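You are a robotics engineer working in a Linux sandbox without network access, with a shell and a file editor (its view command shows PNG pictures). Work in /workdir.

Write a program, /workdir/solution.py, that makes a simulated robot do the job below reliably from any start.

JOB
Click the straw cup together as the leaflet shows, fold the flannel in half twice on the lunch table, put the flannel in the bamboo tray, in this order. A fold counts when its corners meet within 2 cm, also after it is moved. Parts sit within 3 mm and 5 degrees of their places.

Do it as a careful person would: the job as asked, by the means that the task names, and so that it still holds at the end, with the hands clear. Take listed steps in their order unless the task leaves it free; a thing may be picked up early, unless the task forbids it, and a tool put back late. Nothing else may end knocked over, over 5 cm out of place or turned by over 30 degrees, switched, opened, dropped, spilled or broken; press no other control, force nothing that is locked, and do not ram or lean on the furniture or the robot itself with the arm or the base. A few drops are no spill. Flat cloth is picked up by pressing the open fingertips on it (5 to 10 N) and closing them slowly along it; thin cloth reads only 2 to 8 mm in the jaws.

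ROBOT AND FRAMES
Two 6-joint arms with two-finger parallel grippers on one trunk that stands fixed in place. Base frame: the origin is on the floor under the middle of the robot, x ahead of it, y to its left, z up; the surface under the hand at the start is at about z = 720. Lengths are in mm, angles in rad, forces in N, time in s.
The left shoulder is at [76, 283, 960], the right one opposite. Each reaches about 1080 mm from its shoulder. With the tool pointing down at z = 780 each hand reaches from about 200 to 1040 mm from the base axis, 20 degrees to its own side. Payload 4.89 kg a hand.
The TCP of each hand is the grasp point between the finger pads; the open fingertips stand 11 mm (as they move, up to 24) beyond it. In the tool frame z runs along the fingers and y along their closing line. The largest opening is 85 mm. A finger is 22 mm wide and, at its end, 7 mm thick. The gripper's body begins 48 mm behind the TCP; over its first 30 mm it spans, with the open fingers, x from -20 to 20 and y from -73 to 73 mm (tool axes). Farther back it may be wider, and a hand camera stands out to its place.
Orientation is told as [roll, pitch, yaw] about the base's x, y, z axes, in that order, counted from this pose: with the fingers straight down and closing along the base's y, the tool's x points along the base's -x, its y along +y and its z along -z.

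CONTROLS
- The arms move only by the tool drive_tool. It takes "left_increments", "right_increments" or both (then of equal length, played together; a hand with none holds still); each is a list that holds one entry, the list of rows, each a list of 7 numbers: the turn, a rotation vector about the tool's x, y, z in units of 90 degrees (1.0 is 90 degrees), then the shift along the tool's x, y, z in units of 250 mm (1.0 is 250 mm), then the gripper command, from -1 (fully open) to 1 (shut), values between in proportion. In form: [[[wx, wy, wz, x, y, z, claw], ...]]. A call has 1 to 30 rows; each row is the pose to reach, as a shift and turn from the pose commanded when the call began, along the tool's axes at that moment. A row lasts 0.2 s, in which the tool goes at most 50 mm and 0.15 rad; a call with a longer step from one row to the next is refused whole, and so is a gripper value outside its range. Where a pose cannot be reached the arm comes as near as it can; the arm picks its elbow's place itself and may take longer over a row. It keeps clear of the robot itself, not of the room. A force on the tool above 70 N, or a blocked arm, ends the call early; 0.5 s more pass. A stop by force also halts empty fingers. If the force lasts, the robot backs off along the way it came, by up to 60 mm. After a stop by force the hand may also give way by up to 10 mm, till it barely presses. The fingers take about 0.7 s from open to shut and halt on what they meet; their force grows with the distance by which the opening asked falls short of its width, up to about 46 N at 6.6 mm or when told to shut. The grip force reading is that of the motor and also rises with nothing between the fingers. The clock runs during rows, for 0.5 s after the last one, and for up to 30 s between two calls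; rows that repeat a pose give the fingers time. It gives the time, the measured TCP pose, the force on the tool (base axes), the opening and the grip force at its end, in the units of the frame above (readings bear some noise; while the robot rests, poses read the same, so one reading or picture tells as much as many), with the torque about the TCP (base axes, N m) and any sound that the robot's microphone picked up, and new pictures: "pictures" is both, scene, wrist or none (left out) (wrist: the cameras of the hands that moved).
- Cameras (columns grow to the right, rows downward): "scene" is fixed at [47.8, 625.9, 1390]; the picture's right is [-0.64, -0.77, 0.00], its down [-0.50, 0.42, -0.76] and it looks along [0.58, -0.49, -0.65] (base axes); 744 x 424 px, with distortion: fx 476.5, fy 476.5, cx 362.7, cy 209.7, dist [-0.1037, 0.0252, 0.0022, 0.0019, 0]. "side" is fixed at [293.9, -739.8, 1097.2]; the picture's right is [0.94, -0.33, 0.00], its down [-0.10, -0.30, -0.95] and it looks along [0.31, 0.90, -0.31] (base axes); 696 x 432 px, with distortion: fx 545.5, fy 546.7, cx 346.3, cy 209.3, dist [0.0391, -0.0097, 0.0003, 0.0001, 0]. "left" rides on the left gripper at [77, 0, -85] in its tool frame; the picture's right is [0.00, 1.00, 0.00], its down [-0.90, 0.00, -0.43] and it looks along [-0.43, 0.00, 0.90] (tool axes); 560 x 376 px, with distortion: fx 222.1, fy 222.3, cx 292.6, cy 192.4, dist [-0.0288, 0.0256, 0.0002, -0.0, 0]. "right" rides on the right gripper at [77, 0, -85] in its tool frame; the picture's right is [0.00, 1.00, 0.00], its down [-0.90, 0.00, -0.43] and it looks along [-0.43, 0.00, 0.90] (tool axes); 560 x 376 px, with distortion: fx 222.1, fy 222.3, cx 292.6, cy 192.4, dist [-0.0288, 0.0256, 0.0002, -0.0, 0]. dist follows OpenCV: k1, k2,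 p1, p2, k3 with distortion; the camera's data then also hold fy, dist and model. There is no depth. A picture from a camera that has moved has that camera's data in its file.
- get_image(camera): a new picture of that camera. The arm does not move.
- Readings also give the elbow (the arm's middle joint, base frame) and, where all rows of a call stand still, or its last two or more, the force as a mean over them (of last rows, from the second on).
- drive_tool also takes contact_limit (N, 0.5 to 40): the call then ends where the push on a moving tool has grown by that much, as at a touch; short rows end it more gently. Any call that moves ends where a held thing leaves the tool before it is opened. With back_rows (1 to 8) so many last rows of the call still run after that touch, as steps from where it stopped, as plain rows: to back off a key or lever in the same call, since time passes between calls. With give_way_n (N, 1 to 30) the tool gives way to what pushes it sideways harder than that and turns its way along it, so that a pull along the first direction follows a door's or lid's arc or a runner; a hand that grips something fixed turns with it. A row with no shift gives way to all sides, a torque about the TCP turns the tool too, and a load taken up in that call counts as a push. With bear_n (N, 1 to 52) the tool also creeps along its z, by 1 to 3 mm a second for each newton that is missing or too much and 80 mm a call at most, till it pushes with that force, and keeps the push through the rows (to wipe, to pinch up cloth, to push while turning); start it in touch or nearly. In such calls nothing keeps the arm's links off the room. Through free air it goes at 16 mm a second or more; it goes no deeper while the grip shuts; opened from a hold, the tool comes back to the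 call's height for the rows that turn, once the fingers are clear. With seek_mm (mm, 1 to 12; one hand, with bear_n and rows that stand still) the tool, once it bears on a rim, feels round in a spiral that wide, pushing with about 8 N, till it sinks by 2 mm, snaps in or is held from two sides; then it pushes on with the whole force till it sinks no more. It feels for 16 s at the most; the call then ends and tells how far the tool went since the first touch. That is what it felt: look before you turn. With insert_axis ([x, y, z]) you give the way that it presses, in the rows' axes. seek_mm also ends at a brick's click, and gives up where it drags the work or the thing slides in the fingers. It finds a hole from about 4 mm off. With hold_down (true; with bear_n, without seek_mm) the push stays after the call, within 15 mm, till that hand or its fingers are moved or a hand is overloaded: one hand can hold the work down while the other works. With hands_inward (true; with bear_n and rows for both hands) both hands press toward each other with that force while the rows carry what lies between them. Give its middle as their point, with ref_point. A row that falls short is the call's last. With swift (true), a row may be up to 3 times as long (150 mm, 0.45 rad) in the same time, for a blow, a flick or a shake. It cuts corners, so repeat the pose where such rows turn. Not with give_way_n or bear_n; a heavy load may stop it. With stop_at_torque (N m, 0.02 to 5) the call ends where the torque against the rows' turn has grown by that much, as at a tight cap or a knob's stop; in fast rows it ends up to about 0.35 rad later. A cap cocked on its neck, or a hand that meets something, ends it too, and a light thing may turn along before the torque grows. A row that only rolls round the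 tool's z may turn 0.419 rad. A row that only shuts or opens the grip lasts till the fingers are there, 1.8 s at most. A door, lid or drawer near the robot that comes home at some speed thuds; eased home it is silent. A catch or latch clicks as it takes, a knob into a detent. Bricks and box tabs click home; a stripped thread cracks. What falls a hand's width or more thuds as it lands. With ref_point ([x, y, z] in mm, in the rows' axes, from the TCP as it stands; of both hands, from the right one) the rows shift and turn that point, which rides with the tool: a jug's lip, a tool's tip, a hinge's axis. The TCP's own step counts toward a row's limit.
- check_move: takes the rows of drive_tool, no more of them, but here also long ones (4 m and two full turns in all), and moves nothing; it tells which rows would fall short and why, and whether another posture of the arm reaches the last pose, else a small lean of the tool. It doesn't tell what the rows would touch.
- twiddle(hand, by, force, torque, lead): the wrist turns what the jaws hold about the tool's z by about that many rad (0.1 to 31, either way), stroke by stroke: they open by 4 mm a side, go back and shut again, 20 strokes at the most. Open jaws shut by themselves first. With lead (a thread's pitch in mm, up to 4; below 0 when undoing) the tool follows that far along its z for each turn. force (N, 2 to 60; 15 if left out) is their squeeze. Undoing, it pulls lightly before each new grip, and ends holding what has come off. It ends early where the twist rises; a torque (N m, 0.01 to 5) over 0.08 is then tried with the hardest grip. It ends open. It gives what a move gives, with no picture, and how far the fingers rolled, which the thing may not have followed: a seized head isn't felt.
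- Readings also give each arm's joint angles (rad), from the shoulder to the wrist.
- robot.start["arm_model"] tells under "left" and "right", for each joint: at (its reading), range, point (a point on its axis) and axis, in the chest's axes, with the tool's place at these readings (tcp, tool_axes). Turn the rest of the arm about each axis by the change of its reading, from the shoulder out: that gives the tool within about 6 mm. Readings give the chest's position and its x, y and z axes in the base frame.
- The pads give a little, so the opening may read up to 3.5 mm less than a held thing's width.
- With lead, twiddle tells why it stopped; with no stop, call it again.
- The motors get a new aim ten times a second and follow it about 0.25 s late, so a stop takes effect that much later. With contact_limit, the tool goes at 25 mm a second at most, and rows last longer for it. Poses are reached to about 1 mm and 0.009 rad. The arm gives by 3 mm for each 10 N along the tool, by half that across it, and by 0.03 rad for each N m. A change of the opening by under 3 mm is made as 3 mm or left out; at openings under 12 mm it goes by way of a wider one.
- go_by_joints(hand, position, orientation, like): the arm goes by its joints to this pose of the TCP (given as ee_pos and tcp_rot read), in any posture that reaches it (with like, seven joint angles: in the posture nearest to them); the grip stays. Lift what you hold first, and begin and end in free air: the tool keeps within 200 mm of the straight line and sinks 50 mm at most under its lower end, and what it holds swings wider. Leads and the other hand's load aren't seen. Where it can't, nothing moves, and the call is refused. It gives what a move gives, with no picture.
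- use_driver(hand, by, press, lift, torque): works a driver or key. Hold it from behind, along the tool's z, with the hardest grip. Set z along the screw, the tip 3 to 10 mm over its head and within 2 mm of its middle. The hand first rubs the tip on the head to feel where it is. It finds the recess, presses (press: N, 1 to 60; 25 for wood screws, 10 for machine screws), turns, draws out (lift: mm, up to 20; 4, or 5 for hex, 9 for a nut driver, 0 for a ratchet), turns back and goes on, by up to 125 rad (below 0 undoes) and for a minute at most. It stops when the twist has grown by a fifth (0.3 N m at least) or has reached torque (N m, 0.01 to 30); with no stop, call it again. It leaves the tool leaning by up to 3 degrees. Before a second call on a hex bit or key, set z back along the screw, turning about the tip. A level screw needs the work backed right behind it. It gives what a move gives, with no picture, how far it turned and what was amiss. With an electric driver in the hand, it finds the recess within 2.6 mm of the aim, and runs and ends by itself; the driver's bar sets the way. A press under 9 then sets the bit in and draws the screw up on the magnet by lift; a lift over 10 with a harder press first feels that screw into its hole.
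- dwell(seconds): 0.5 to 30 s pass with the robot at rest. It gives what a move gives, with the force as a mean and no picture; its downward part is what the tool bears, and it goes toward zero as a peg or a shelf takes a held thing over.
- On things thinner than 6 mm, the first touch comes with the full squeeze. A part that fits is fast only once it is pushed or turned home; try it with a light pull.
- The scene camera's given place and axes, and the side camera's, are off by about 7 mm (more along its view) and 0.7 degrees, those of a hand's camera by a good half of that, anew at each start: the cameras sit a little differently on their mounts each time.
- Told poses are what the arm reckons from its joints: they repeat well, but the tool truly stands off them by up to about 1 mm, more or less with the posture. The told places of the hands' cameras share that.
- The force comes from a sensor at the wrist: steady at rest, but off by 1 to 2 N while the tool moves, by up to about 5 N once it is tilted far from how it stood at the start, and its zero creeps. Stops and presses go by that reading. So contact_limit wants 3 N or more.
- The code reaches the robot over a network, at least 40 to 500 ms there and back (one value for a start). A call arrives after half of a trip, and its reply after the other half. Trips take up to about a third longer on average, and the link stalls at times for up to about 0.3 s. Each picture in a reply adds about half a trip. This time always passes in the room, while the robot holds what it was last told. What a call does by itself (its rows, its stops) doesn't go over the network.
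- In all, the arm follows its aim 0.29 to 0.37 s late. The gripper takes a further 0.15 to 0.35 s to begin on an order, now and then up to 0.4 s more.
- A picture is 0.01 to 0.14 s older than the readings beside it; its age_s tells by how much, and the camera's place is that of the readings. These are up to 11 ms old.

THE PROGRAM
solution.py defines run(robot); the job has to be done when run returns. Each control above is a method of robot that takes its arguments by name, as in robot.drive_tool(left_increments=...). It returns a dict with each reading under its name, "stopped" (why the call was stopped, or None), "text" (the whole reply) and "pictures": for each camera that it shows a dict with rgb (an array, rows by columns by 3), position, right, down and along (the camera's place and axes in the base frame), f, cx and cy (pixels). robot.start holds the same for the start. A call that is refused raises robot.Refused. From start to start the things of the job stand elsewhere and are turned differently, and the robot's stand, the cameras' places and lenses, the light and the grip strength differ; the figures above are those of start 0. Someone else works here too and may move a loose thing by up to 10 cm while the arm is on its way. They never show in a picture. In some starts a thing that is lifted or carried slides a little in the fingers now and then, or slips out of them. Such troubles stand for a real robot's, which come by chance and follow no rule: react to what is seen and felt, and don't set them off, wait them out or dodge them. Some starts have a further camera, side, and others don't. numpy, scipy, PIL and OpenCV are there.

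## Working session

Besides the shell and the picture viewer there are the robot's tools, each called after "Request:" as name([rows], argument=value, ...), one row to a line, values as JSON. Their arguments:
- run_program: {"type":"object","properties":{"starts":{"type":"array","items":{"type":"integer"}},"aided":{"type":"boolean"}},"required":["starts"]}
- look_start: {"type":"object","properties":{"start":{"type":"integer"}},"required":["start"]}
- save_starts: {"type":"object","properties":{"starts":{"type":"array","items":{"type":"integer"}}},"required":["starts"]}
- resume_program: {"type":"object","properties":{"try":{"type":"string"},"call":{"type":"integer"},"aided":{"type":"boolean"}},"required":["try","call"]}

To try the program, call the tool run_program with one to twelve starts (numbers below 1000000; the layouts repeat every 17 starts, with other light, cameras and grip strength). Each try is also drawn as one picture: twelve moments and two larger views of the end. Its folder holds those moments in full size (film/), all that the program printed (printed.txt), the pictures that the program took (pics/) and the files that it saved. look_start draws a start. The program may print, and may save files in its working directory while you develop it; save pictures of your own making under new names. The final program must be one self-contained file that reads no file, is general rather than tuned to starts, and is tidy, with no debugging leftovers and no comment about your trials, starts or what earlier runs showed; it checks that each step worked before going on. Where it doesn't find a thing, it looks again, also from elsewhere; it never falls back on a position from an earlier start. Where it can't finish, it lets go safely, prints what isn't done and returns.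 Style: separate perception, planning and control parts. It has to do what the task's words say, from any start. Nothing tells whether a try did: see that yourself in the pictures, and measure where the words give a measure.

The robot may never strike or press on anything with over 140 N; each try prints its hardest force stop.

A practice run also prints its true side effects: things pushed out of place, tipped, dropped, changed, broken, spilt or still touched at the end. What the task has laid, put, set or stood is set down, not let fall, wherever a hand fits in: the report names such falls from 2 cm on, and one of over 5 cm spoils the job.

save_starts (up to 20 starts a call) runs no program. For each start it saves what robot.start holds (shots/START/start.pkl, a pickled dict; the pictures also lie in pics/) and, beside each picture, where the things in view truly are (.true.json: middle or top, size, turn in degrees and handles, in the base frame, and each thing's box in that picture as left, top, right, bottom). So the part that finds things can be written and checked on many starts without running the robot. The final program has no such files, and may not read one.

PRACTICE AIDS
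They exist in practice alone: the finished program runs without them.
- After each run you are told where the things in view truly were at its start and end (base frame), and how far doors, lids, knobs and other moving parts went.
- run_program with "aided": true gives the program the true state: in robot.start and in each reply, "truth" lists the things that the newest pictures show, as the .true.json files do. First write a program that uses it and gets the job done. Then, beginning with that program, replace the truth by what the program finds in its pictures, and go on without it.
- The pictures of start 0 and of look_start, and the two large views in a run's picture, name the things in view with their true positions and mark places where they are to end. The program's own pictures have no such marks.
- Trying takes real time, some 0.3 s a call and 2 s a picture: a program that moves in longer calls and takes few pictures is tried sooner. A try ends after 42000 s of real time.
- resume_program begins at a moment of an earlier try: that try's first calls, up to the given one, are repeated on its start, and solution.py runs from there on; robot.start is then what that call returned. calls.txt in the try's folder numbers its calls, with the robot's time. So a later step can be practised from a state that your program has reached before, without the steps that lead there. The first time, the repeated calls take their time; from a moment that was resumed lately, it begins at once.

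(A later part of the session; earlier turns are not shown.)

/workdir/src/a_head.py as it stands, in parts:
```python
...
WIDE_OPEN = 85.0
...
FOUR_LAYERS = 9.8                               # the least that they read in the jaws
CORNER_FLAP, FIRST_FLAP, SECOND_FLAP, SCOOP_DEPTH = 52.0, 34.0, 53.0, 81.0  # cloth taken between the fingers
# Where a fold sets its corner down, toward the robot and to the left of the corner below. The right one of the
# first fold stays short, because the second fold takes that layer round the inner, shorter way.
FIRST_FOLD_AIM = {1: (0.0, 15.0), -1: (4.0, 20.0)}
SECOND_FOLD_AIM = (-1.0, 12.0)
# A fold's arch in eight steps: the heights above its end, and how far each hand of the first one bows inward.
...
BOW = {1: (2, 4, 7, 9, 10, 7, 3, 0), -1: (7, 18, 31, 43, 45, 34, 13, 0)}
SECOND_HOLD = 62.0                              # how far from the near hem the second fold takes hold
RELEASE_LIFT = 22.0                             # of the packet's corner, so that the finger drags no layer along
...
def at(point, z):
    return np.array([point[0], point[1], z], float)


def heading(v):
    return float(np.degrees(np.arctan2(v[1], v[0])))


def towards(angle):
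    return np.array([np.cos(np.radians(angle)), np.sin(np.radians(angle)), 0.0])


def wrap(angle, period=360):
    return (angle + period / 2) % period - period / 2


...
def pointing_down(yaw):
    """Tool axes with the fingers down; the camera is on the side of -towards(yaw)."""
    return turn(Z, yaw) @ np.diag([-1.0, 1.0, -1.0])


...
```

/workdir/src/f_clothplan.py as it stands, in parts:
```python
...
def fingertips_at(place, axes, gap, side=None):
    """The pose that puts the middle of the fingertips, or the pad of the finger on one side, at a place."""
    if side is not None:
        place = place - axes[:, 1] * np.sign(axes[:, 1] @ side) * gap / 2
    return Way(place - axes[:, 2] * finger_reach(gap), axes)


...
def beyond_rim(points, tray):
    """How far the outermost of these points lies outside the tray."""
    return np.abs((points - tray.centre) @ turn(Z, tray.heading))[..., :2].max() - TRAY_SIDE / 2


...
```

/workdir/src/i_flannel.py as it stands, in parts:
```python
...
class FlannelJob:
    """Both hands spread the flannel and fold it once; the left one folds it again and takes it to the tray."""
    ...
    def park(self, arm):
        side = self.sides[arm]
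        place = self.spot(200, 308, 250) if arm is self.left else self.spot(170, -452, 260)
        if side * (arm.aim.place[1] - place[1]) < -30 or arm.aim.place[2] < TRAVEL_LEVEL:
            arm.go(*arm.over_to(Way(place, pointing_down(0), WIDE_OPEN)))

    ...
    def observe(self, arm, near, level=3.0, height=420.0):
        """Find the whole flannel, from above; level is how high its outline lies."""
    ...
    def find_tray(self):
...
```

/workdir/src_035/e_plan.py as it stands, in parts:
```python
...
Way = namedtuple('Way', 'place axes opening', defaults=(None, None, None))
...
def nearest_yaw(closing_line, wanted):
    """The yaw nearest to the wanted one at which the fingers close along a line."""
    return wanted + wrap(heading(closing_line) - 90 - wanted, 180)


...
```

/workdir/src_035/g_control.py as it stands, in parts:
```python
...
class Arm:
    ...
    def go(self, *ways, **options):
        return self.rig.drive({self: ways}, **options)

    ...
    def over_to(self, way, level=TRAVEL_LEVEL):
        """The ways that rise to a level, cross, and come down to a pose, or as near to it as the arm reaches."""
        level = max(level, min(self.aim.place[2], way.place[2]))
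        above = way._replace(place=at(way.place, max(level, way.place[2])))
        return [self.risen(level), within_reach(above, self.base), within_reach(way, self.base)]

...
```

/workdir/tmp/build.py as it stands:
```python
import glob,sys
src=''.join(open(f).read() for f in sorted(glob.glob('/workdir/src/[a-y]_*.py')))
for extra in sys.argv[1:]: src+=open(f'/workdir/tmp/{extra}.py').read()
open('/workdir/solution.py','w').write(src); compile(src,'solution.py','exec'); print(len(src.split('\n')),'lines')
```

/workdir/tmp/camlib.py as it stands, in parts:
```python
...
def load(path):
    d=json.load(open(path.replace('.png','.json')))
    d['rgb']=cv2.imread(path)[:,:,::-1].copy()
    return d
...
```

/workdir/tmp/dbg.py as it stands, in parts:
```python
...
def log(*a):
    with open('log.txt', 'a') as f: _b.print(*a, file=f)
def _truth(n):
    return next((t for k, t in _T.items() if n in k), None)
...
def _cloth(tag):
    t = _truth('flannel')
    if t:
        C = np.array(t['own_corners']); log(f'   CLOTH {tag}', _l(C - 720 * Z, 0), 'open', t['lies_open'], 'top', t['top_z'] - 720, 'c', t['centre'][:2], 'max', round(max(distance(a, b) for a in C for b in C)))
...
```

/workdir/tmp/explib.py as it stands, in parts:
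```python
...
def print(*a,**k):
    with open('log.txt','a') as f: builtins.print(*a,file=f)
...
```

```bash
cd /workdir; cat src/g_control.py; cat tmp/nocup.py tmp/quick.py; cat src/j_run.py
```

```text
# ---------------------------------------------------------------------------
# Control
# ---------------------------------------------------------------------------

class Arm:
    """One arm: its readings, the pose last commanded, and its simple moves."""

    def __init__(self, rig, side):
        self.rig, self.side, self.camera = rig, side, Camera()
        self.base = at(rig.robot.start['arm_model'][side]['point'][0], 0)
        self.aim = Way(self.tcp, self.tool_axes, WIDE_OPEN)

    def reading(self, name):
        return np.array(self.rig.readings[f'{self.side}_{name}'], float)

    @property
    def tcp(self):
        return self.reading('ee_pos') - self.rig.table_height * Z

    @property
    def tool_axes(self):
        return Rotation.from_euler('xyz', self.reading('tcp_rot')).as_matrix() @ pointing_down(0)

    @property
    def gap(self):
        return float(self.reading('finger_gap'))

    @property
    def force(self):
        return self.reading('contact_force')

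    @property
    def laden(self):
        return self.gap > 1.5 and self.reading('grip_force') > 4

    @property
    def yaw(self):
        return attitude(self.aim.axes, heading(self.aim.place - self.base))[1]

    def take_pose_as_aim(self):
        self.aim = Way(self.tcp, self.tool_axes, self.aim.opening)

    def row(self, way):
        turning = Rotation.from_matrix(self.aim.axes.T @ way.axes).as_rotvec() / (np.pi / 2)
        shift = (way.place - self.aim.place) @ self.aim.axes / 250
        return [float(v) for v in (*turning, *shift, np.clip(1 - 2 * way.opening / WIDE_OPEN, -1, 1))]

    def between(self, start, end, count):
        """Poses from one to another, turning the way that the wrist's last joint allows."""
        (lean, yaw), (last_lean, last_yaw) = (attitude(w.axes, heading(w.place - self.base)) for w in (start, end))
        return [Way(start.place + t * (end.place - start.place),
                    Rotation.from_rotvec(lean + t * (last_lean - lean)).as_matrix()
                    @ pointing_down(yaw + t * (last_yaw - yaw)), end.opening)
                for t in np.arange(1, count + 1) / count]

    def rows_needed(self, start, end, step):
        axes = [start.axes] + [way.axes for way in self.between(start, end, 6)]
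        turning = 6 * max(Rotation.from_matrix(a.T @ b).magnitude() for a, b in zip(axes, axes[1:]))
        return max(1, int(np.ceil(max(np.linalg.norm(end.place - start.place) / step, turning / .135))))

    def can_reach(self, *ways):
        rows, start = [], self.aim
        for way in ways:
            way = way._replace(opening=self.aim.opening)
            rows += [self.row(w) for w in self.between(start, way, 4)]
            start = way
        return 'short' not in self.rig.robot.check_move(**{f'{self.side}_increments': [rows]})['text']

    def go(self, *ways, **options):
        return self.rig.drive({self: ways}, **options)

    def look(self, *ways, **options):
        """Move, come to rest and take a picture."""
        self.go(*(ways or [Way()]), hold=2, pictures='wrist', **options)
        return View(self.rig.pictures[self.side], self.camera, self.rig.table_height,
                    self.tcp, self.tool_axes, self.gap)

    def risen(self, level):
        return within_reach(self.aim._replace(place=at(self.aim.place, max(level, self.aim.place[2]))), self.base)

    def over_to(self, way, level=TRAVEL_LEVEL):
        """The ways that rise to a level, cross, and come down to a pose, or as near to it as the arm reaches."""
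        level = max(level, min(self.aim.place[2], way.place[2]))
        above = way._replace(place=at(way.place, max(level, way.place[2])))
        return [self.risen(level), within_reach(above, self.base), within_reach(way, self.base)]

    def shift(self, by, **options):
        return self.go(Way(self.aim.place + by), **options)

    def touch(self, place, force, step=4):
        """Move toward a place; tells whether something was met on the way."""
        return self.go(Way(place), step=step, contact_limit=force)

    def centre(self, point, target):
        """Bring a point of the tool frame exactly above a target."""
        for _ in range(3):
            error = (target - self.tcp - self.tool_axes @ point) * [1, 1, 0]
            if np.linalg.norm(error) < .25:
                break
            self.shift(error, hold=1)

    def press(self, force, resting, until):
        """Push down, by steps, till the force has grown this much or a condition holds; then ease off."""
        start = self.tcp[2]
        for share in (.5, .8, 1, 1, 1):
            missing = share * force - (self.force[2] - resting)
            if until() or start - self.tcp[2] > 9 or (share == 1 and missing < 2):
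                break
            self.shift(-GIVE * abs(self.aim.axes[2, 2]).clip(.5) * max(missing, 2) * Z, step=3, hold=1)
        for _ in range(3):
            if self.force[2] - resting > 4:
                self.shift(GIVE * (self.force[2] - resting) * Z)

    def tap_for_hole(self, rim):
        """Set a long part down at ever more places around, where dragging its tip would only swing it.

        rim is the hand's level when the tip meets the rim.
        """
        middle = self.aim.place
        around = [radius * towards(angle) for radius, count in ((1.8, 6), (3.6, 12)) for angle in np.arange(count) * 360 / count]
        for offset in [0 * X] + around:
            self.go(Way(at(self.aim.place, rim + 4)), Way(at(middle + offset, rim + 4)), hold=1)
            if not self.touch(at(middle + offset, rim - 10), 3.5, step=1.5):
                return

    def feel_for_hole(self):
        self.go(Way(), hold=2, bear_n=12, seek_mm=4, insert_axis=[float(v) for v in -Z @ self.aim.axes])
        self.shift(Z * GIVE * max(self.force[2], 0))
        self.take_pose_as_aim()

    def let_go(self):
        """Set down whatever the fingers hold, open them and rise."""
        if self.aim.opening == WIDE_OPEN and self.tcp[2] > TRAVEL_LEVEL:
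            return
        self.take_pose_as_aim()
        if self.laden:
            self.go(Way(at(self.aim.place, 28)), step=4, contact_limit=5, lenient=True)
        self.go(Way(opening=min(self.gap + 24, WIDE_OPEN)), hold=2, lenient=True)
        self.go(self.risen(TRAVEL_LEVEL), step=25, lenient=True)


class Rig:
    """The robot: plays ways as rows, for one arm or both together."""

    def __init__(self, robot):
        self.robot, self.readings, self.pictures = robot, robot.start, {}
        self.table_height, self.clicks = TABLE_HEIGHT, 0
        self.left, self.right = Arm(self, 'left'), Arm(self, 'right')

    def set_table_level(self, z):
        self.table_height += z
        for arm in (self.left, self.right):
            arm.aim = arm.aim._replace(place=arm.aim.place - z * Z)

    def drive(self, paths, step=45, hold=0, pictures=None, lenient=False, **options):
        """Tells whether the move was stopped; a stop that the options do not ask for is a Trouble."""
        poses = {arm: [arm.aim] for arm in paths}
        for ways in zip(*paths.values()):
            ends = {arm: Way(*(old if new is None else new for old, new in zip(poses[arm][-1], way)))
                    for arm, way in zip(paths, ways)}
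            count = max(arm.rows_needed(poses[arm][-1], ends[arm], step) for arm in paths)
            for arm in paths:
                poses[arm] += arm.between(poses[arm][-1], ends[arm], count)
        poses = {arm: rows[1:] + rows[-1:] * hold for arm, rows in poses.items()}
        while any(poses.values()):
            count = min(self._rows_for_a_call(arm, rows) for arm, rows in poses.items())
            wanted = {'pictures': pictures} if pictures and all(len(rows) == count for rows in poses.values()) else {}
            stopped = self._play({arm: rows[:count] for arm, rows in poses.items()}, lenient, **options, **wanted)
            loosened = re.search(r'row (\d+).*left the tool', str(stopped))
            if loosened:        # whether the hold is lost is told by the opening, after the move
                return self.drive({arm: rows[max(int(loosened[1]) - 1, 0):] for arm, rows in poses.items()},
                                  step, 0, pictures, lenient, **options)
            if stopped and not (options or lenient):
                raise Trouble(f'a move was stopped: {stopped}')
            if stopped:
                return True
            poses = {arm: rows[count:] for arm, rows in poses.items()}
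        return False

    @staticmethod
    def _rows_for_a_call(arm, rows):
        turned = [Rotation.from_matrix(arm.aim.axes.T @ way.axes).magnitude() for way in rows[:30]]
        return next((i for i, angle in enumerate(turned) if angle > 2.9), len(turned))

    def _play(self, poses, lenient, **options):
        rows = {f'{arm.side}_increments': [[arm.row(way) for way in ways]] for arm, ways in poses.items()}
        try:
            reply = self.robot.drive_tool(**rows, **options)
        except self.robot.Refused as refusal:
            raise Trouble(f'a move was refused: {refusal}') from refusal
        self.readings, self.pictures = reply, reply.get('pictures', {})
        self.clicks += any(sound in str(reply.get('heard', '')) for sound in ('snap', 'click'))
        for arm, ways in poses.items():
            arm.aim = ways[-1]
        short = [arm for arm in poses if f'{arm.side} hand out of reach' in reply['text']]
        for arm in poses:
            adrift = np.linalg.norm(arm.force) < 2.5 and np.linalg.norm(arm.tcp - arm.aim.place) > 2
            if reply['stopped'] or short or adrift:
                arm.take_pose_as_aim()
        if short and not lenient:
            raise Trouble(f'the {short[0].side} hand does not reach')
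        return reply['stopped'] or bool(short)


def persist(rig, step, tries, recover=None):
    """Run a step till it ends without a Trouble; after each one the hands let go, and recover prepares the next try."""
    for attempt in range(tries):
        try:
            if attempt and recover:
                recover()
            return step()
        except Trouble:
            for arm in (rig.left, rig.right):
                arm.let_go()
            if attempt == tries - 1:
                raise




_HOLD = [[649,-45],[673,-20],[623,-55],[764,-62],[733,-114],[703,-32],[713,-18],[690,-163],[749,29],[707,-201],[752,-77],[714,-121],[682,9],[603,-72],[623,-136],[709,-54]]
def _layout():
    c = _truth('holder')['centre'][:2]; d = [distance(c, h) for h in _HOLD]
    return int(np.argmin(d)) if min(d) < 5 else 16
class _Cap(BaseException): pass
_play3 = Rig._play
def _play4(s, *a, **k):
    if s.readings['time_s'] > _CAP: log('!! CAP'); raise _Cap()
    return _play3(s, *a, **k)
Rig._play = _play4
_CAP = 480
def _MAIN(robot):
    if not _T:
        globals()['_CAP'] = 1e9; return _run(robot)
    CupJob.assemble = lambda s: None
    _variant(_layout())
    try: _run(robot)
    except _Cap: pass

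_sv = Lookout.survey
def _quick(s):
    if not _truth('parts board'): return _sv(s)
    sc = s.scene; t = _truth('lunch'); sc.edge = t['top'][0] - 403
    b = _truth('parts board'); c = at(b['centre'], 8); a = b['yaw'] + 90
    sc.board = Rectangle(c, a, np.array([c + i * 82.5 * towards(a) + j * 115 * towards(a + 90) for i, j in ((1, 1), (-1, 1), (-1, -1), (1, -1))]))
    for k in (HOLDER,) + PARTS:
        t = _truth(_TN[k.name])
        if t: sc.bodies[k] = Body(k, at(t['centre'], t['foot_top_z'][0] - 720), Z)
    sc.handles = _truth('holder')['yaw']
    next(s.overviews())
Lookout.survey = _quick
_obs = FlannelJob.observe
def _obs2(s, arm, *a, **k):
    p = _obs(s, arm, *a, **k)
    if _T and arm is s.right and not arm.camera.mount.any() and p.area > .93 * 292 ** 2:
        e = at(p.corners().mean(0) - np.mean(_truth('flannel')['own_corners'], 0) - [-1.5, .5, 0], 0)
        arm.camera.mount[:3] = -e @ np.column_stack([s.rig.pictures['right'][n] for n in ('right', 'down', 'along')])
        p = s.patch = Patch(p.border - e, True); log('<< observe ', _fmt(p)); _cloth('seen')
    return p
FlannelJob.observe = _obs2
_neat = FlannelJob.lies_neatly
def _neat2(s, folds):
    r = _neat(s, folds)
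    if _T and folds and not r: log('!! STOP'); raise _Cap()
    return r
FlannelJob.lies_neatly = _neat2
# ---------------------------------------------------------------------------
# The whole job
# ---------------------------------------------------------------------------

def run(robot):
    rig, scene = Rig(robot), Scene()
    lookout = Lookout(rig, scene)
    cup, flannel = CupJob(rig, scene, lookout), FlannelJob(rig, scene)
    steps = (('find the things', lookout.survey, 2, True),
             ('clear the holder out of the way', cup.clear_the_strip, 1, True),
             ('click the cup together', cup.assemble, 1, False),
             ('fold the flannel twice', flannel.fold, 1, True),
             ('put the flannel in the tray', flannel.put_in_tray, 1, True))
    rig.left.go(*rig.left.over_to(Way(np.array([560.0, 330, 335]), pointing_down(0), WIDE_OPEN)), lenient=True)
    for index, (name, step, tries, needed_later) in enumerate(steps):
        try:
            persist(rig, step, tries)
        except Trouble as trouble:
            print(f'Not done: {name} ({trouble}).')
            if needed_later:
                for later in steps[index + 1:]:
                    print(f'Not done: {later[0]}.')
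                return
```

```bash
cd /workdir; cp -r src src_037; grep -n "def nearest_yaw" -A8 src/e_plan.py; grep -n "def attitude" -A14 src/e_plan.py; python3 - <<'E'
import json,glob
j=json.load(open(sorted(glob.glob('/workdir/shots/*/pics/*scene.true.json')+glob.glob('/workdir/shots/*/*scene.true.json'))[0]))
for t in (j if isinstance(j,list) else j.get('things',j)):
    if 'bamboo' in t['name'] or 'flannel' in t['name']: print(t)
E
cat > tmp/tamp.py <<'E'

_dtt = drag_to_tray
def drag_to_tray(scoop, z, c, tray):
    a = _dtt(scoop, z, c, tray)[2]
    return _dtt(scoop, z, c, tray._replace(centre=tray.centre - 18 * towards(a)))
def _pk(arm, tag, *ways, **o):
    arm.go(*(ways or [Way()]), hold=2, pictures='wrist', lenient=True, **o); _cloth('TAMP ' + tag)
def _mean():
    return at(np.mean(_truth('flannel')['own_corners'], 0), 0)
def _tamp(s, floor, tray):
    arm = s.left; s.park(s.right)
    out = towards(s.facing + wrap(s.patch.heading + 45 - s.facing, 90)); side = np.cross(Z, out); m = _mean()
    log('TAMPING', _KIND, heading(out)); _cloth('TAMP before')
    if _KIND:
        axes = pointing_down(nearest_yaw(side, 0)); p = m - (_KIND - 11) * out
        wide = next((g for g in range(85, 40, -2) if not tray or beyond_rim(np.array([p + 11 * out + k * (g / 2 + 8) * side for k in (1, -1)]), tray) < -7), 40)
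        way = lambda g, z=floor + 2: fingertips_at(at(p, z), axes, g)._replace(opening=g)
        arm.go(*arm.over_to(way(wide, 55), 130), lenient=True); arm.go(way(wide), step=6, contact_limit=6)
        for over in (0, 4, 8) + ((13,) if tray else ()):
            g = 2 * _KIND + 8 - 2 * over
            _pk(arm, f'in{over}', *[way(x) for x in np.linspace(wide, g, int(abs(wide - g) / 5) + 2)[1:]], way(g))
            _pk(arm, f'out{over} w{wide}', *[way(x) for x in np.linspace(g, wide, 4)[1:]], way(wide))
        _pk(arm, 'after', way(wide, 70), step=15)
    else:
        for k in (-1, 1):
            n, e = towards(heading(out) + 45 * k), towards(heading(out) - 45 * k); m = _mean()
            axes = pointing_down(nearest_yaw(e, 0)); p = m - 30 * e
            far = next((d for d in range(36, 10, -2) if not tray or beyond_rim(np.array([p + (d + 11) * n + j * 15 * e for j in (1, -1)]), tray) < -7), 10)
            way = lambda d, z=floor + 2: fingertips_at(at(p + d * n, z), axes, 16)._replace(opening=16)
            arm.go(*arm.over_to(way(far, 55), 90), lenient=True); arm.go(way(far), step=6, contact_limit=6)
            for over in (0, 6) + ((12,) if tray else ()):
                _pk(arm, f'{k}in{over}', way(14 - over), step=5); _pk(arm, f'{k}out{over} f{far}', way(far), step=8)
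            _pk(arm, 'after', way(far, 70), step=15)
    arm.go(Way(at(arm.aim.place, 130), None, WIDE_OPEN))
_put = FlannelJob.put_in_tray
def _put2(s):
    _tamp(s, 0, None); s.observe(s.right, s.patch.centre, 12, 300)
    try: _put(s)
    except Trouble: pass
    _tamp(s, 5, s.find_tray())
FlannelJob.put_in_tray = _put2
E
cat > tmp/var.py <<'E'

_CAP = 480
_ORDER = [0, 1, 2, 3, 5, 6, 11, 12, 13, 14, 15, 16]
def _variant(k):
    i = _ORDER.index(k) if k in _ORDER else 0
    V = dict(_KIND=(18, 27, 0)[i % 3])
    globals().update(V); log('VAR', k, V['_KIND'])
E
sed -i 's/SCOOP_DEPTH = 52.0, 34.0, 53.0, 81.0/SCOOP_DEPTH = 52.0, 34.0, 45.0, 81.0/; s/^SECOND_HOLD = 62.0/SECOND_HOLD = 50.0/; s/^SECOND_FOLD_AIM = (-1.0, 12.0)/SECOND_FOLD_AIM = (2.0, 7.0)/; s/FIRST_FOLD_AIM = {1: (0.0, 15.0), -1: (4.0, 20.0)}/FIRST_FOLD_AIM = {1: (3.0, 11.0), -1: (6.0, 19.0)}/' src/a_head.py; grep -n "FOLD_AIM\|SECOND_HOLD\|SCOOP_DEPTH" src/a_head.py
```

```text
90:def nearest_yaw(closing_line, wanted):
91-    """The yaw nearest to the wanted one at which the fingers close along a line."""
92-    return wanted + wrap(heading(closing_line) - 90 - wanted, 180)
93-
94-
95-def overreach(way, base):
96-    """How much too far from the arm's base a pose lies."""
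97-    wrist = way.place - WRIST_LENGTH * way.axes[:, 2] - at(base, SHOULDER_LEVEL)
98-    return max(0.0, np.hypot(*wrist[:2]) - np.sqrt(max(WRIST_REACH ** 2 - wrist[2] ** 2, 0)))
83:def attitude(axes, azimuth):
84-    """Tool axes as a lean (rotation vector) and a yaw within half a turn of the azimuth."""
85-    lean = unit(np.cross(-Z, axes[:, 2])) * np.radians(angle_between(-Z, axes[:, 2]))
86-    upright = Rotation.from_rotvec(-lean).as_matrix() @ axes
87-    return lean, azimuth + wrap(heading(-upright[:, 0]) - azimuth)
88-
89-
90-def nearest_yaw(closing_line, wanted):
91-    """The yaw nearest to the wanted one at which the fingers close along a line."""
92-    return wanted + wrap(heading(closing_line) - 90 - wanted, 180)
93-
94-
95-def overreach(way, base):
96-    """How much too far from the arm's base a pose lies."""
97-    wrist = way.place - WRIST_LENGTH * way.axes[:, 2] - at(base, SHOULDER_LEVEL)
{'name': 'flannel', 'centre': [595.0, 195.0, 738.0], 'corners': [[757.0, 214.0, 723.0], [760.0, 241.0, 727.0], [561.0, 301.0, 725.0], [488.0, 127.0, 736.0]], 'top_z': 775.0, 'own_corners': [[499.0, 207.0, 723.0], [582.0, 133.0, 723.0], [771.0, 226.0, 723.0], [561.0, 301.0, 725.0]], 'lies_open': 0.38, 'box': [284, 205, 416, 277]}
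{'name': 'bamboo tray', 'centre': [519.0, 421.0, 729.0], 'size': [210.0, 210.0, 18.0], 'yaw': -70.0, 'tilt': 0, 'foot_top_z': [720.0, 738.0], 'box': [190, 259, 360, 401]}
38:CORNER_FLAP, FIRST_FLAP, SECOND_FLAP, SCOOP_DEPTH = 52.0, 34.0, 45.0, 81.0  # cloth taken between the fingers
41:FIRST_FOLD_AIM = {1: (3.0, 11.0), -1: (6.0, 19.0)}
42:SECOND_FOLD_AIM = (2.0, 7.0)
47:SECOND_HOLD = 50.0                              # how far from the near hem the second fold takes hold
```

```bash
cd /workdir; python3 tmp/build.py dbg nocup var quick peek tamp; python3 -m pyflakes solution.py 2>/dev/null | head
```

```text
2216 lines
```

Request:
run_program(starts=[306,307,308,309,311,312,317,318,319,320,321,322], aided=true)

```text
start 306: the program ran to its end; ended at 481 s after 119 calls; force stops 0; side effects: face cloth is still touched; picture: runs/038_start306/film.png
truly, at the start (base frame, mm): two-handled cup holder middle [649.0, -45.0, 756.0], turned -11.0 degrees; white cup liner middle [646.0, -169.0, 773.0], turned -93.0 degrees; purple name band middle [639.0, -264.0, 735.0], turned -93.0 degrees; blue straw middle [644.0, -342.0, 790.0], turned -93.0 degrees; yellow cup lid middle [556.0, -168.0, 742.0], turned -93.0 degrees; pink mouthpiece middle [548.0, -252.0, 743.0], turned -93.0 degrees; green straw cover middle [549.0, -322.0, 762.0], turned -93.0 degrees; flannel middle [595.0, 195.0, 738.0], its own corners [[499.0, 207.0, 723.0], [582.0, 133.0, 723.0], [771.0, 226.0, 723.0], [561.0, 301.0, 725.0]], 38% lying open; lunch table top [750.0, 100.0, 720.0], turned 180.0 degrees; cloth tray top [519.0, 421.0, 725.0], turned -70.0 degrees; cup parts board middle [598.0, -245.0, 742.0], turned -93.0 degrees; bamboo tray middle [519.0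, 421.0, 729.0], turned -70.0 degrees
truly, at the end (base frame, mm): two-handled cup holder middle [447.0, -428.0, 756.0], turned -90.0 degrees; white cup liner middle [646.0, -169.0, 773.0], turned -93.0 degrees; purple name band middle [639.0, -264.0, 735.0], turned -93.0 degrees; blue straw middle [644.0, -342.0, 790.0], turned -93.0 degrees; yellow cup lid middle [556.0, -168.0, 742.0], turned -93.0 degrees; pink mouthpiece middle [548.0, -252.0, 743.0], turned -93.0 degrees; green straw cover middle [549.0, -322.0, 762.0], turned -93.0 degrees; flannel middle [521.0, 405.0, 738.0], its own corners [[552.0, 492.0, 731.0], [549.0, 484.0, 757.0], [555.0, 494.0, 756.0], [557.0, 493.0, 734.0]], 25% lying open; lunch table top [750.0, 100.0, 720.0], turned 180.0 degrees; cloth tray top [519.0, 422.0, 725.0], turned -69.0 degrees; bamboo tray middle [519.0, 422.0, 729.0], turned -69.0 degrees; cup parts board middle [598.0, -245.0, 742.0], turned -93.0 degrees

start 307: the program ran to its end; ended at 408 s after 126 calls; force stops 0; side effects: none; picture: runs/038_start307/film.png
truly, at the start (base frame, mm): two-handled cup holder middle [673.0, -20.0, 756.0], turned 111.0 degrees; white cup liner middle [690.0, -167.0, 773.0], turned -90.0 degrees; purple name band middle [687.0, -263.0, 735.0], turned -90.0 degrees; blue straw middle [695.0, -340.0, 790.0], turned -90.0 degrees; yellow cup lid middle [600.0, -170.0, 742.0], turned -90.0 degrees; pink mouthpiece middle [595.0, -255.0, 743.0], turned -90.0 degrees; green straw cover middle [600.0, -325.0, 762.0], turned -90.0 degrees; flannel middle [645.0, 195.0, 738.0], its own corners [[549.0, 207.0, 723.0], [632.0, 133.0, 723.0], [821.0, 226.0, 723.0], [611.0, 301.0, 725.0]], 38% lying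 open; lunch table top [800.0, 100.0, 720.0], turned 180.0 degrees; cloth tray top [665.0, 436.0, 725.0], turned -86.0 degrees; cup parts board middle [645.0, -245.0, 742.0], turned -90.0 degrees; bamboo tray middle [665.0, 436.0, 729.0], turned -86.0 degrees
truly, at the end (base frame, mm): two-handled cup holder middle [497.0, -423.0, 756.0], turned 90.0 degrees; white cup liner middle [690.0, -167.0, 773.0], turned -90.0 degrees; purple name band middle [687.0, -263.0, 735.0], turned -90.0 degrees; blue straw middle [695.0, -340.0, 790.0], turned -90.0 degrees; yellow cup lid middle [600.0, -170.0, 742.0], turned -90.0 degrees; pink mouthpiece middle [595.0, -255.0, 743.0], turned -90.0 degrees; green straw cover middle [600.0, -325.0, 762.0], turned -90.0 degrees; flannel middle [657.0, 427.0, 737.0], its own corners [[715.0, 503.0, 728.0], [711.0, 503.0, 745.0], [710.0, 501.0, 739.0], [725.0, 499.0, 733.0]], 27% lying open; lunch table top [800.0, 100.0, 720.0], turned 180.0 degrees; cloth tray top [666.0, 436.0, 725.0], turned -86.0 degrees; bamboo tray middle [666.0, 436.0, 729.0], turned -86.0 degrees; cup parts board middle [645.0, -245.0, 742.0], turned -90.0 degrees

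start 308: the program ran to its end; ended at 356 s after 135 calls; force stops 0; side effects: none; picture: runs/038_start308/film.png
truly, at the start (base frame, mm): two-handled cup holder middle [623.0, -55.0, 756.0], turned -2.0 degrees; white cup liner middle [590.0, -217.0, 773.0], turned -90.0 degrees; purple name band middle [587.0, -313.0, 735.0], turned -90.0 degrees; blue straw middle [595.0, -390.0, 790.0], turned -90.0 degrees; yellow cup lid middle [500.0, -220.0, 742.0], turned -90.0 degrees; pink mouthpiece middle [495.0, -305.0, 743.0], turned -90.0 degrees; green straw cover middle [500.0, -375.0, 762.0], turned -90.0 degrees; flannel middle [545.0, 143.0, 740.0], its own corners [[450.0, 157.0, 723.0], [532.0, 83.0, 723.0], [719.0, 176.0, 723.0], [507.0, 241.0, 757.0]], 35% lying open; lunch table top [700.0, 50.0, 720.0], turned 180.0 degrees; cloth tray top [563.0, 322.0, 725.0], turned -93.0 degrees; bamboo tray middle [563.0, 322.0, 729.0], turned -93.0 degrees; straw cup leaflet middle [868.0, 147.0, 853.0], turned -104.0 degrees; cup parts board middle [545.0, -295.0, 742.0], turned -90.0 degrees
truly, at the end (base frame, mm): two-handled cup holder middle [397.0, -470.0, 756.0], turned -90.0 degrees; white cup liner middle [590.0, -217.0, 773.0], turned -90.0 degrees; purple name band middle [587.0, -313.0, 735.0], turned -90.0 degrees; blue straw middle [595.0, -390.0, 790.0], turned -90.0 degrees; yellow cup lid middle [500.0, -220.0, 742.0], turned -90.0 degrees; pink mouthpiece middle [495.0, -305.0, 743.0], turned -90.0 degrees; green straw cover middle [500.0, -375.0, 762.0], turned -90.0 degrees; flannel middle [547.0, 300.0, 738.0], its own corners [[597.0, 374.0, 728.0], [596.0, 378.0, 737.0], [619.0, 371.0, 734.0], [600.0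, 374.0, 733.0]], 27% lying open; lunch table top [700.0, 50.0, 720.0], turned 180.0 degrees; cloth tray top [563.0, 322.0, 725.0], turned -93.0 degrees; bamboo tray middle [563.0, 322.0, 729.0], turned -93.0 degrees; cup parts board middle [545.0, -295.0, 742.0], turned -90.0 degrees; straw cup leaflet middle [868.0, 147.0, 853.0], turned -104.0 degrees

start 309: the program ran to its end; ended at 464 s after 122 calls; force stops 0; side effects: none; picture: runs/038_start309/film.png
truly, at the start (base frame, mm): two-handled cup holder middle [764.0, -62.0, 756.0], turned -139.0 degrees; white cup liner middle [761.0, -222.0, 773.0], turned -95.0 degrees; purple name band middle [750.0, -317.0, 735.0], turned -95.0 degrees; blue straw middle [752.0, -395.0, 790.0], turned -95.0 degrees; yellow cup lid middle [671.0, -218.0, 742.0], turned -95.0 degrees; pink mouthpiece middle [659.0, -302.0, 743.0], turned -95.0 degrees; green straw cover middle [658.0, -372.0, 762.0], turned -95.0 degrees; flannel middle [695.0, 145.0, 738.0], its own corners [[599.0, 157.0, 723.0], [682.0, 83.0, 723.0], [871.0, 176.0, 723.0], [661.0, 251.0, 725.0]], 38% lying open; lunch table top [850.0, 50.0, 720.0], turned 180.0 degrees; cloth tray top [612.0, 354.0, 725.0], turned -65.0 degrees; bamboo tray middle [612.0, 354.0, 729.0], turned -65.0 degrees; cup parts board middle [710.0, -296.0, 742.0], turned -95.0 degrees
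truly, at the end (base frame, mm): two-handled cup holder middle [547.0, -473.0, 756.0], turned -90.0 degrees; white cup liner middle [761.0, -222.0, 773.0], turned -95.0 degrees; purple name band middle [750.0, -317.0, 735.0], turned -95.0 degrees; blue straw middle [752.0, -395.0, 790.0], turned -95.0 degrees; yellow cup lid middle [671.0, -218.0, 742.0], turned -95.0 degrees; pink mouthpiece middle [659.0, -302.0, 743.0], turned -95.0 degrees; green straw cover middle [658.0, -372.0, 762.0], turned -95.0 degrees; flannel middle [610.0, 345.0, 739.0], its own corners [[631.0, 441.0, 728.0], [633.0, 433.0, 757.0], [629.0, 426.0, 750.0], [645.0, 444.0, 743.0]], 27% lying open; lunch table top [850.0, 50.0, 720.0], turned 180.0 degrees; cloth tray top [607.0, 357.0, 725.0], turned -63.0 degrees; bamboo tray middle [607.0, 357.0, 729.0], turned -63.0 degrees; cup parts board middle [710.0, -296.0, 742.0], turned -95.0 degrees

start 311: the program ran to its end; ended at 427 s after 125 calls; force stops 0; side effects: none; picture: runs/038_start311/film.png
truly, at the start (base frame, mm): two-handled cup holder middle [703.0, -32.0, 756.0], turned 85.0 degrees; white cup liner middle [746.0, -168.0, 773.0], turned -94.0 degrees; purple name band middle [736.0, -263.0, 735.0], turned -94.0 degrees; blue straw middle [739.0, -341.0, 790.0], turned -94.0 degrees; yellow cup lid middle [656.0, -165.0, 742.0], turned -94.0 degrees; pink mouthpiece middle [645.0, -249.0, 743.0], turned -94.0 degrees; green straw cover middle [645.0, -319.0, 762.0], turned -94.0 degrees; flannel middle [696.0, 194.0, 739.0], its own corners [[600.0, 207.0, 723.0], [682.0, 133.0, 723.0], [871.0, 224.0, 723.0], [663.0, 288.0, 757.0]], 36% lying open; lunch table top [850.0, 100.0, 720.0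], turned 180.0 degrees; cloth tray top [705.0, 381.0, 725.0], turned -86.0 degrees; bamboo tray middle [705.0, 381.0, 729.0], turned -86.0 degrees; cup parts board middle [696.0, -243.0, 742.0], turned -94.0 degrees
truly, at the end (base frame, mm): two-handled cup holder middle [547.0, -425.0, 756.0], turned 90.0 degrees; white cup liner middle [746.0, -168.0, 773.0], turned -94.0 degrees; purple name band middle [736.0, -263.0, 735.0], turned -94.0 degrees; blue straw middle [739.0, -341.0, 790.0], turned -94.0 degrees; yellow cup lid middle [656.0, -165.0, 742.0], turned -94.0 degrees; pink mouthpiece middle [645.0, -249.0, 743.0], turned -94.0 degrees; green straw cover middle [645.0, -319.0, 762.0], turned -94.0 degrees; flannel middle [703.0, 368.0, 737.0], its own corners [[744.0, 451.0, 728.0], [753.0, 449.0, 744.0], [761.0, 447.0, 735.0], [762.0, 452.0, 728.0]], 27% lying open; lunch table top [850.0, 100.0, 720.0], turned 180.0 degrees; cloth tray top [704.0, 381.0, 725.0], turned -86.0 degrees; bamboo tray middle [704.0, 381.0, 729.0], turned -86.0 degrees; cup parts board middle [696.0, -243.0, 742.0], turned -94.0 degrees; straw cup leaflet middle [1005.0, 68.0, 853.0], turned -102.0 degrees

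start 312: the program ran to its end; ended at 419 s after 133 calls; force stops 0; side effects: none; picture: runs/038_start312/film.png
truly, at the start (base frame, mm): two-handled cup holder middle [713.0, -18.0, 756.0], turned 83.0 degrees; white cup liner middle [745.0, -168.0, 773.0], turned -84.0 degrees; purple name band middle [751.0, -263.0, 735.0], turned -84.0 degrees; blue straw middle [767.0, -339.0, 790.0], turned -84.0 degrees; yellow cup lid middle [656.0, -179.0, 742.0], turned -84.0 degrees; pink mouthpiece middle [577.0, -191.0, 728.0], turned -60.0 degrees; green straw cover middle [671.0, -334.0, 762.0], turned -84.0 degrees; flannel middle [695.0, 195.0, 738.0], its own corners [[599.0, 207.0, 723.0], [682.0, 133.0, 723.0], [871.0, 226.0, 723.0], [665.0, 300.0, 724.0]], 37% lying open; lunch table top [850.0, 100.0, 720.0], turned 180.0 degrees; cloth tray top [651.0, 406.0, 725.0], turned -83.0 degrees; cup parts board middle [708.0, -250.0, 742.0], turned -84.0 degrees; bamboo tray middle [651.0, 406.0, 729.0], turned -83.0 degrees
truly, at the end (base frame, mm): two-handled cup holder middle [547.0, -425.0, 756.0], turned 89.0 degrees; white cup liner middle [745.0, -168.0, 773.0], turned -84.0 degrees; purple name band middle [751.0, -263.0, 735.0], turned -84.0 degrees; blue straw middle [767.0, -339.0, 790.0], turned -84.0 degrees; yellow cup lid middle [656.0, -179.0, 742.0], turned -84.0 degrees; pink mouthpiece middle [577.0, -191.0, 728.0], turned -60.0 degrees; green straw cover middle [671.0, -334.0, 762.0], turned -84.0 degrees; flannel middle [646.0, 390.0, 737.0], its own corners [[699.0, 466.0, 728.0], [695.0, 469.0, 742.0], [707.0, 463.0, 737.0], [706.0, 463.0, 731.0]], 27% lying open; lunch table top [850.0, 100.0, 720.0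], turned 180.0 degrees; cloth tray top [651.0, 406.0, 725.0], turned -83.0 degrees; bamboo tray middle [651.0, 406.0, 729.0], turned -83.0 degrees; cup parts board middle [708.0, -250.0, 742.0], turned -84.0 degrees

start 317: the program ran to its end; ended at 409 s after 120 calls; force stops 0; side effects: none; picture: runs/038_start317/film.png
truly, at the start (base frame, mm): two-handled cup holder middle [714.0, -121.0, 756.0], turned 93.0 degrees; white cup liner middle [740.0, -267.0, 773.0], turned -90.0 degrees; purple name band middle [737.0, -363.0, 735.0], turned -90.0 degrees; blue straw middle [745.0, -440.0, 790.0], turned -90.0 degrees; yellow cup lid middle [650.0, -270.0, 742.0], turned -90.0 degrees; pink mouthpiece middle [645.0, -355.0, 743.0], turned -90.0 degrees; green straw cover middle [650.0, -425.0, 762.0], turned -90.0 degrees; flannel middle [695.0, 95.0, 738.0], its own corners [[599.0, 107.0, 723.0], [682.0, 33.0, 723.0], [871.0, 127.0, 723.0], [661.0, 202.0, 725.0]], 38% lying open; lunch table top [850.0, 0.0, 720.0], turned -180.0 degrees; cloth tray top [718.0, 350.0, 725.0], turned -112.0 degrees; bamboo tray middle [718.0, 350.0, 729.0], turned -112.0 degrees; cup parts board middle [695.0, -345.0, 742.0], turned -90.0 degrees; straw cup leaflet middle [1015.0, -1.0, 853.0], turned -80.0 degrees
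truly, at the end (base frame, mm): two-handled cup holder middle [547.0, -522.0, 756.0], turned 90.0 degrees; white cup liner middle [740.0, -267.0, 773.0], turned -90.0 degrees; purple name band middle [737.0, -363.0, 735.0], turned -90.0 degrees; blue straw middle [745.0, -440.0, 790.0], turned -90.0 degrees; yellow cup lid middle [650.0, -270.0, 742.0], turned -90.0 degrees; pink mouthpiece middle [645.0, -355.0, 743.0], turned -90.0 degrees; green straw cover middle [650.0, -425.0, 762.0], turned -90.0 degrees; flannel middle [694.0, 341.0, 740.0], its own corners [[676.0, 430.0, 728.0], [664.0, 435.0, 742.0], [679.0, 441.0, 738.0], [679.0, 433.0, 733.0]], 27% lying open; lunch table top [850.0, 0.0, 720.0], turned -180.0 degrees; cloth tray top [718.0, 350.0, 725.0], turned -112.0 degrees; bamboo tray middle [718.0, 350.0, 729.0], turned -112.0 degrees; cup parts board middle [695.0, -345.0, 742.0], turned -90.0 degrees

start 318: the program ran to its end; ended at 481 s after 159 calls; force stops 0; side effects: face cloth is still touched; picture: runs/038_start318/film.png
truly, at the start (base frame, mm): two-handled cup holder middle [682.0, 9.0, 756.0], turned -168.0 degrees; white cup liner middle [690.0, -117.0, 773.0], turned -90.0 degrees; purple name band middle [687.0, -213.0, 735.0], turned -90.0 degrees; blue straw middle [695.0, -290.0, 790.0], turned -90.0 degrees; yellow cup lid middle [600.0, -120.0, 742.0], turned -90.0 degrees; pink mouthpiece middle [595.0, -205.0, 743.0], turned -90.0 degrees; green straw cover middle [600.0, -275.0, 762.0], turned -90.0 degrees; flannel middle [645.0, 245.0, 740.0], its own corners [[550.0, 258.0, 723.0], [632.0, 183.0, 723.0], [820.0, 278.0, 723.0], [613.0, 352.0, 741.0]], 37% lying open; lunch table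 top [800.0, 150.0, 720.0], turned 180.0 degrees; cloth tray top [576.0, 444.0, 725.0], turned -111.0 degrees; cup parts board middle [645.0, -195.0, 742.0], turned -90.0 degrees; bamboo tray middle [576.0, 444.0, 729.0], turned -111.0 degrees
truly, at the end (base frame, mm): two-handled cup holder middle [497.0, -367.0, 756.0], turned -90.0 degrees; white cup liner middle [690.0, -117.0, 773.0], turned -90.0 degrees; purple name band middle [687.0, -213.0, 735.0], turned -90.0 degrees; blue straw middle [695.0, -290.0, 790.0], turned -90.0 degrees; yellow cup lid middle [600.0, -120.0, 742.0], turned -90.0 degrees; pink mouthpiece middle [595.0, -205.0, 743.0], turned -90.0 degrees; green straw cover middle [600.0, -275.0, 762.0], turned -90.0 degrees; flannel middle [542.0, 193.0, 734.0], its own corners [[498.0, 259.0, 745.0], [481.0, 280.0, 729.0], [540.0, 283.0, 723.0], [470.0, 260.0, 724.0]], 29% lying open; lunch table top [800.0, 150.0, 720.0], turned 180.0 degrees; cloth tray top [576.0, 444.0, 725.0], turned -111.0 degrees; bamboo tray middle [576.0, 444.0, 729.0], turned -111.0 degrees; cup parts board middle [645.0, -195.0, 742.0], turned -90.0 degrees

start 319: the program ran to its end; ended at 360 s after 133 calls; force stops 0; side effects: none; picture: runs/038_start319/film.png
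truly, at the start (base frame, mm): two-handled cup holder middle [603.0, -72.0, 756.0], turned 84.0 degrees; white cup liner middle [640.0, -217.0, 773.0], turned -90.0 degrees; purple name band middle [637.0, -313.0, 735.0], turned -90.0 degrees; blue straw middle [645.0, -390.0, 790.0], turned -90.0 degrees; yellow cup lid middle [550.0, -220.0, 742.0], turned -90.0 degrees; pink mouthpiece middle [545.0, -305.0, 743.0], turned -90.0 degrees; green straw cover middle [550.0, -375.0, 762.0], turned -90.0 degrees; flannel middle [595.0, 145.0, 738.0], its own corners [[499.0, 157.0, 723.0], [582.0, 83.0, 723.0], [771.0, 176.0, 723.0], [561.0, 251.0, 725.0]], 38% lying open; lunch table top [750.0, 50.0, 720.0], turned 180.0 degrees; cloth tray top [535.0, 386.0, 725.0], turned -96.0 degrees; cup parts board middle [595.0, -295.0, 742.0], turned -90.0 degrees; bamboo tray middle [535.0, 386.0, 729.0], turned -96.0 degrees; straw cup leaflet middle [922.0, -15.0, 853.0], turned -89.0 degrees
truly, at the end (base frame, mm): two-handled cup holder middle [447.0, -469.0, 756.0], turned 90.0 degrees; white cup liner middle [640.0, -217.0, 773.0], turned -90.0 degrees; purple name band middle [637.0, -313.0, 735.0], turned -90.0 degrees; blue straw middle [645.0, -390.0, 790.0], turned -90.0 degrees; yellow cup lid middle [550.0, -220.0, 742.0], turned -90.0 degrees; pink mouthpiece middle [545.0, -305.0, 743.0], turned -90.0 degrees; green straw cover middle [550.0, -375.0, 762.0], turned -90.0 degrees; flannel middle [521.0, 375.0, 738.0], its own corners [[583.0, 443.0, 728.0], [584.0, 439.0, 746.0], [592.0, 437.0, 738.0], [591.0, 444.0, 733.0]], 27% lying open; lunch table top [750.0, 50.0, 720.0], turned 180.0 degrees; cloth tray top [535.0, 386.0, 725.0], turned -96.0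 degrees; bamboo tray middle [535.0, 386.0, 729.0], turned -96.0 degrees; cup parts board middle [595.0, -295.0, 742.0], turned -90.0 degrees

start 320: the program ran to its end; ended at 493 s after 118 calls; force stops 0; side effects: face cloth is still touched; picture: runs/038_start320/film.png
truly, at the start (base frame, mm): two-handled cup holder middle [623.0, -137.0, 756.0], turned 17.0 degrees; white cup liner middle [640.0, -267.0, 773.0], turned -90.0 degrees; purple name band middle [637.0, -363.0, 735.0], turned -90.0 degrees; blue straw middle [645.0, -440.0, 790.0], turned -90.0 degrees; yellow cup lid middle [550.0, -270.0, 742.0], turned -90.0 degrees; pink mouthpiece middle [699.0, -269.0, 728.0], turned -23.0 degrees; green straw cover middle [550.0, -425.0, 762.0], turned -90.0 degrees; flannel middle [596.0, 94.0, 739.0], its own corners [[500.0, 107.0, 723.0], [582.0, 33.0, 723.0], [770.0, 128.0, 723.0], [566.0, 199.0, 724.0]], 36% lying open; lunch table top [750.0, 0.0, 720.0], turned 180.0 degrees; cloth tray top [584.0, 306.0, 725.0], turned -105.0 degrees; cup parts board middle [595.0, -345.0, 742.0], turned -90.0 degrees; bamboo tray middle [584.0, 306.0, 729.0], turned -105.0 degrees; straw cup leaflet middle [914.0, 86.0, 853.0], turned -83.0 degrees
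truly, at the end (base frame, mm): two-handled cup holder middle [447.0, -522.0, 756.0], turned 90.0 degrees; white cup liner middle [640.0, -267.0, 773.0], turned -90.0 degrees; purple name band middle [637.0, -363.0, 735.0], turned -90.0 degrees; blue straw middle [645.0, -440.0, 790.0], turned -90.0 degrees; yellow cup lid middle [550.0, -270.0, 742.0], turned -90.0 degrees; pink mouthpiece middle [699.0, -269.0, 728.0], turned -23.0 degrees; green straw cover middle [550.0, -425.0, 762.0], turned -90.0 degrees; flannel middle [574.0, 295.0, 739.0], its own corners [[653.0, 349.0, 728.0], [640.0, 349.0, 745.0], [636.0, 350.0, 739.0], [649.0, 355.0, 736.0]], 24% lying open; lunch table top [750.0, 0.0, 720.0], turned 180.0 degrees; cloth tray top [585.0, 305.0, 725.0], turned -105.0 degrees; bamboo tray middle [585.0, 305.0, 729.0], turned -105.0 degrees; cup parts board middle [595.0, -345.0, 742.0], turned -90.0 degrees; straw cup leaflet middle [914.0, 86.0, 853.0], turned -83.0 degrees

start 321: the program ran to its end; ended at 495 s after 153 calls; force stops 0; side effects: face cloth is still touched; picture: runs/038_start321/film.png
truly, at the start (base frame, mm): two-handled cup holder middle [709.0, -54.0, 756.0], turned 176.0 degrees; white cup liner middle [690.0, -167.0, 773.0], turned -90.0 degrees; purple name band middle [687.0, -263.0, 735.0], turned -90.0 degrees; blue straw middle [695.0, -340.0, 790.0], turned -90.0 degrees; yellow cup lid middle [600.0, -170.0, 742.0], turned -90.0 degrees; pink mouthpiece middle [595.0, -255.0, 743.0], turned -90.0 degrees; green straw cover middle [600.0, -325.0, 762.0], turned -90.0 degrees; flannel middle [645.0, 195.0, 739.0], its own corners [[550.0, 207.0, 723.0], [632.0, 133.0, 723.0], [819.0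, 223.0, 723.0], [607.0, 297.0, 740.0]], 36% lying open; lunch table top [800.0, 100.0, 720.0], turned 180.0 degrees; cloth tray top [599.0, 415.0, 725.0], turned -111.0 degrees; bamboo tray middle [599.0, 415.0, 729.0], turned -111.0 degrees; cup parts board middle [645.0, -245.0, 742.0], turned -90.0 degrees; straw cup leaflet middle [974.0, 219.0, 853.0], turned -77.0 degrees
truly, at the end (base frame, mm): two-handled cup holder middle [496.0, -418.0, 756.0], turned 90.0 degrees; white cup liner middle [690.0, -167.0, 773.0], turned -90.0 degrees; purple name band middle [687.0, -263.0, 735.0], turned -90.0 degrees; blue straw middle [695.0, -340.0, 790.0], turned -90.0 degrees; yellow cup lid middle [600.0, -170.0, 742.0], turned -90.0 degrees; pink mouthpiece middle [595.0, -255.0, 743.0], turned -90.0 degrees; green straw cover middle [600.0, -325.0, 762.0], turned -90.0 degrees; flannel middle [607.0, 48.0, 723.0], its own corners [[448.0, 188.0, 723.0], [472.0, -103.0, 724.0], [751.0, -74.0, 725.0], [728.0, 187.0, 736.0]], 100% lying open; lunch table top [800.0, 100.0, 720.0], turned 180.0 degrees; cloth tray top [599.0, 415.0, 725.0], turned -111.0 degrees; cup parts board middle [645.0, -245.0, 742.0], turned -90.0 degrees; straw cup leaflet middle [974.0, 219.0, 853.0], turned -77.0 degrees; bamboo tray middle [599.0, 415.0, 729.0], turned -111.0 degrees

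start 322: the program ran to its end; ended at 481 s after 144 calls; force stops 0; side effects: none; picture: runs/038_start322/film.png
truly, at the start (base frame, mm): two-handled cup holder middle [776.0, -101.0, 756.0], turned -129.0 degrees; white cup liner middle [755.0, -272.0, 773.0], turned -96.0 degrees; purple name band middle [742.0, -367.0, 735.0], turned -96.0 degrees; blue straw middle [742.0, -445.0, 790.0], turned -96.0 degrees; yellow cup lid middle [665.0, -265.0, 742.0], turned -96.0 degrees; pink mouthpiece middle [651.0, -349.0, 743.0], turned -96.0 degrees; green straw cover middle [649.0, -419.0, 762.0], turned -96.0 degrees; flannel middle [695.0, 95.0, 738.0], its own corners [[599.0, 107.0, 723.0], [682.0, 33.0, 723.0], [871.0, 126.0, 723.0], [661.0, 201.0, 725.0]], 38% lying open; lunch table top [850.0, 0.0, 720.0], turned 180.0 degrees; cloth tray top [654.0, 338.0, 725.0], turned -57.0 degrees; bamboo tray middle [654.0, 338.0, 729.0], turned -57.0 degrees; cup parts board middle [702.0, -345.0, 742.0], turned -96.0 degrees
truly, at the end (base frame, mm): two-handled cup holder middle [547.0, -526.0, 756.0], turned -90.0 degrees; white cup liner middle [755.0, -272.0, 773.0], turned -96.0 degrees; purple name band middle [742.0, -367.0, 735.0], turned -96.0 degrees; blue straw middle [742.0, -445.0, 790.0], turned -96.0 degrees; yellow cup lid middle [665.0, -265.0, 742.0], turned -96.0 degrees; pink mouthpiece middle [651.0, -349.0, 743.0], turned -96.0 degrees; green straw cover middle [649.0, -419.0, 762.0], turned -96.0 degrees; flannel middle [639.0, 314.0, 738.0], its own corners [[655.0, 406.0, 728.0], [654.0, 404.0, 742.0], [646.0, 404.0, 738.0], [661.0, 407.0, 733.0]], 26% lying open; lunch table top [850.0, 0.0, 720.0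], turned 180.0 degrees; cloth tray top [654.0, 338.0, 725.0], turned -57.0 degrees; bamboo tray middle [654.0, 338.0, 729.0], turned -57.0 degrees; cup parts board middle [702.0, -345.0, 742.0], turned -96.0 degrees
```

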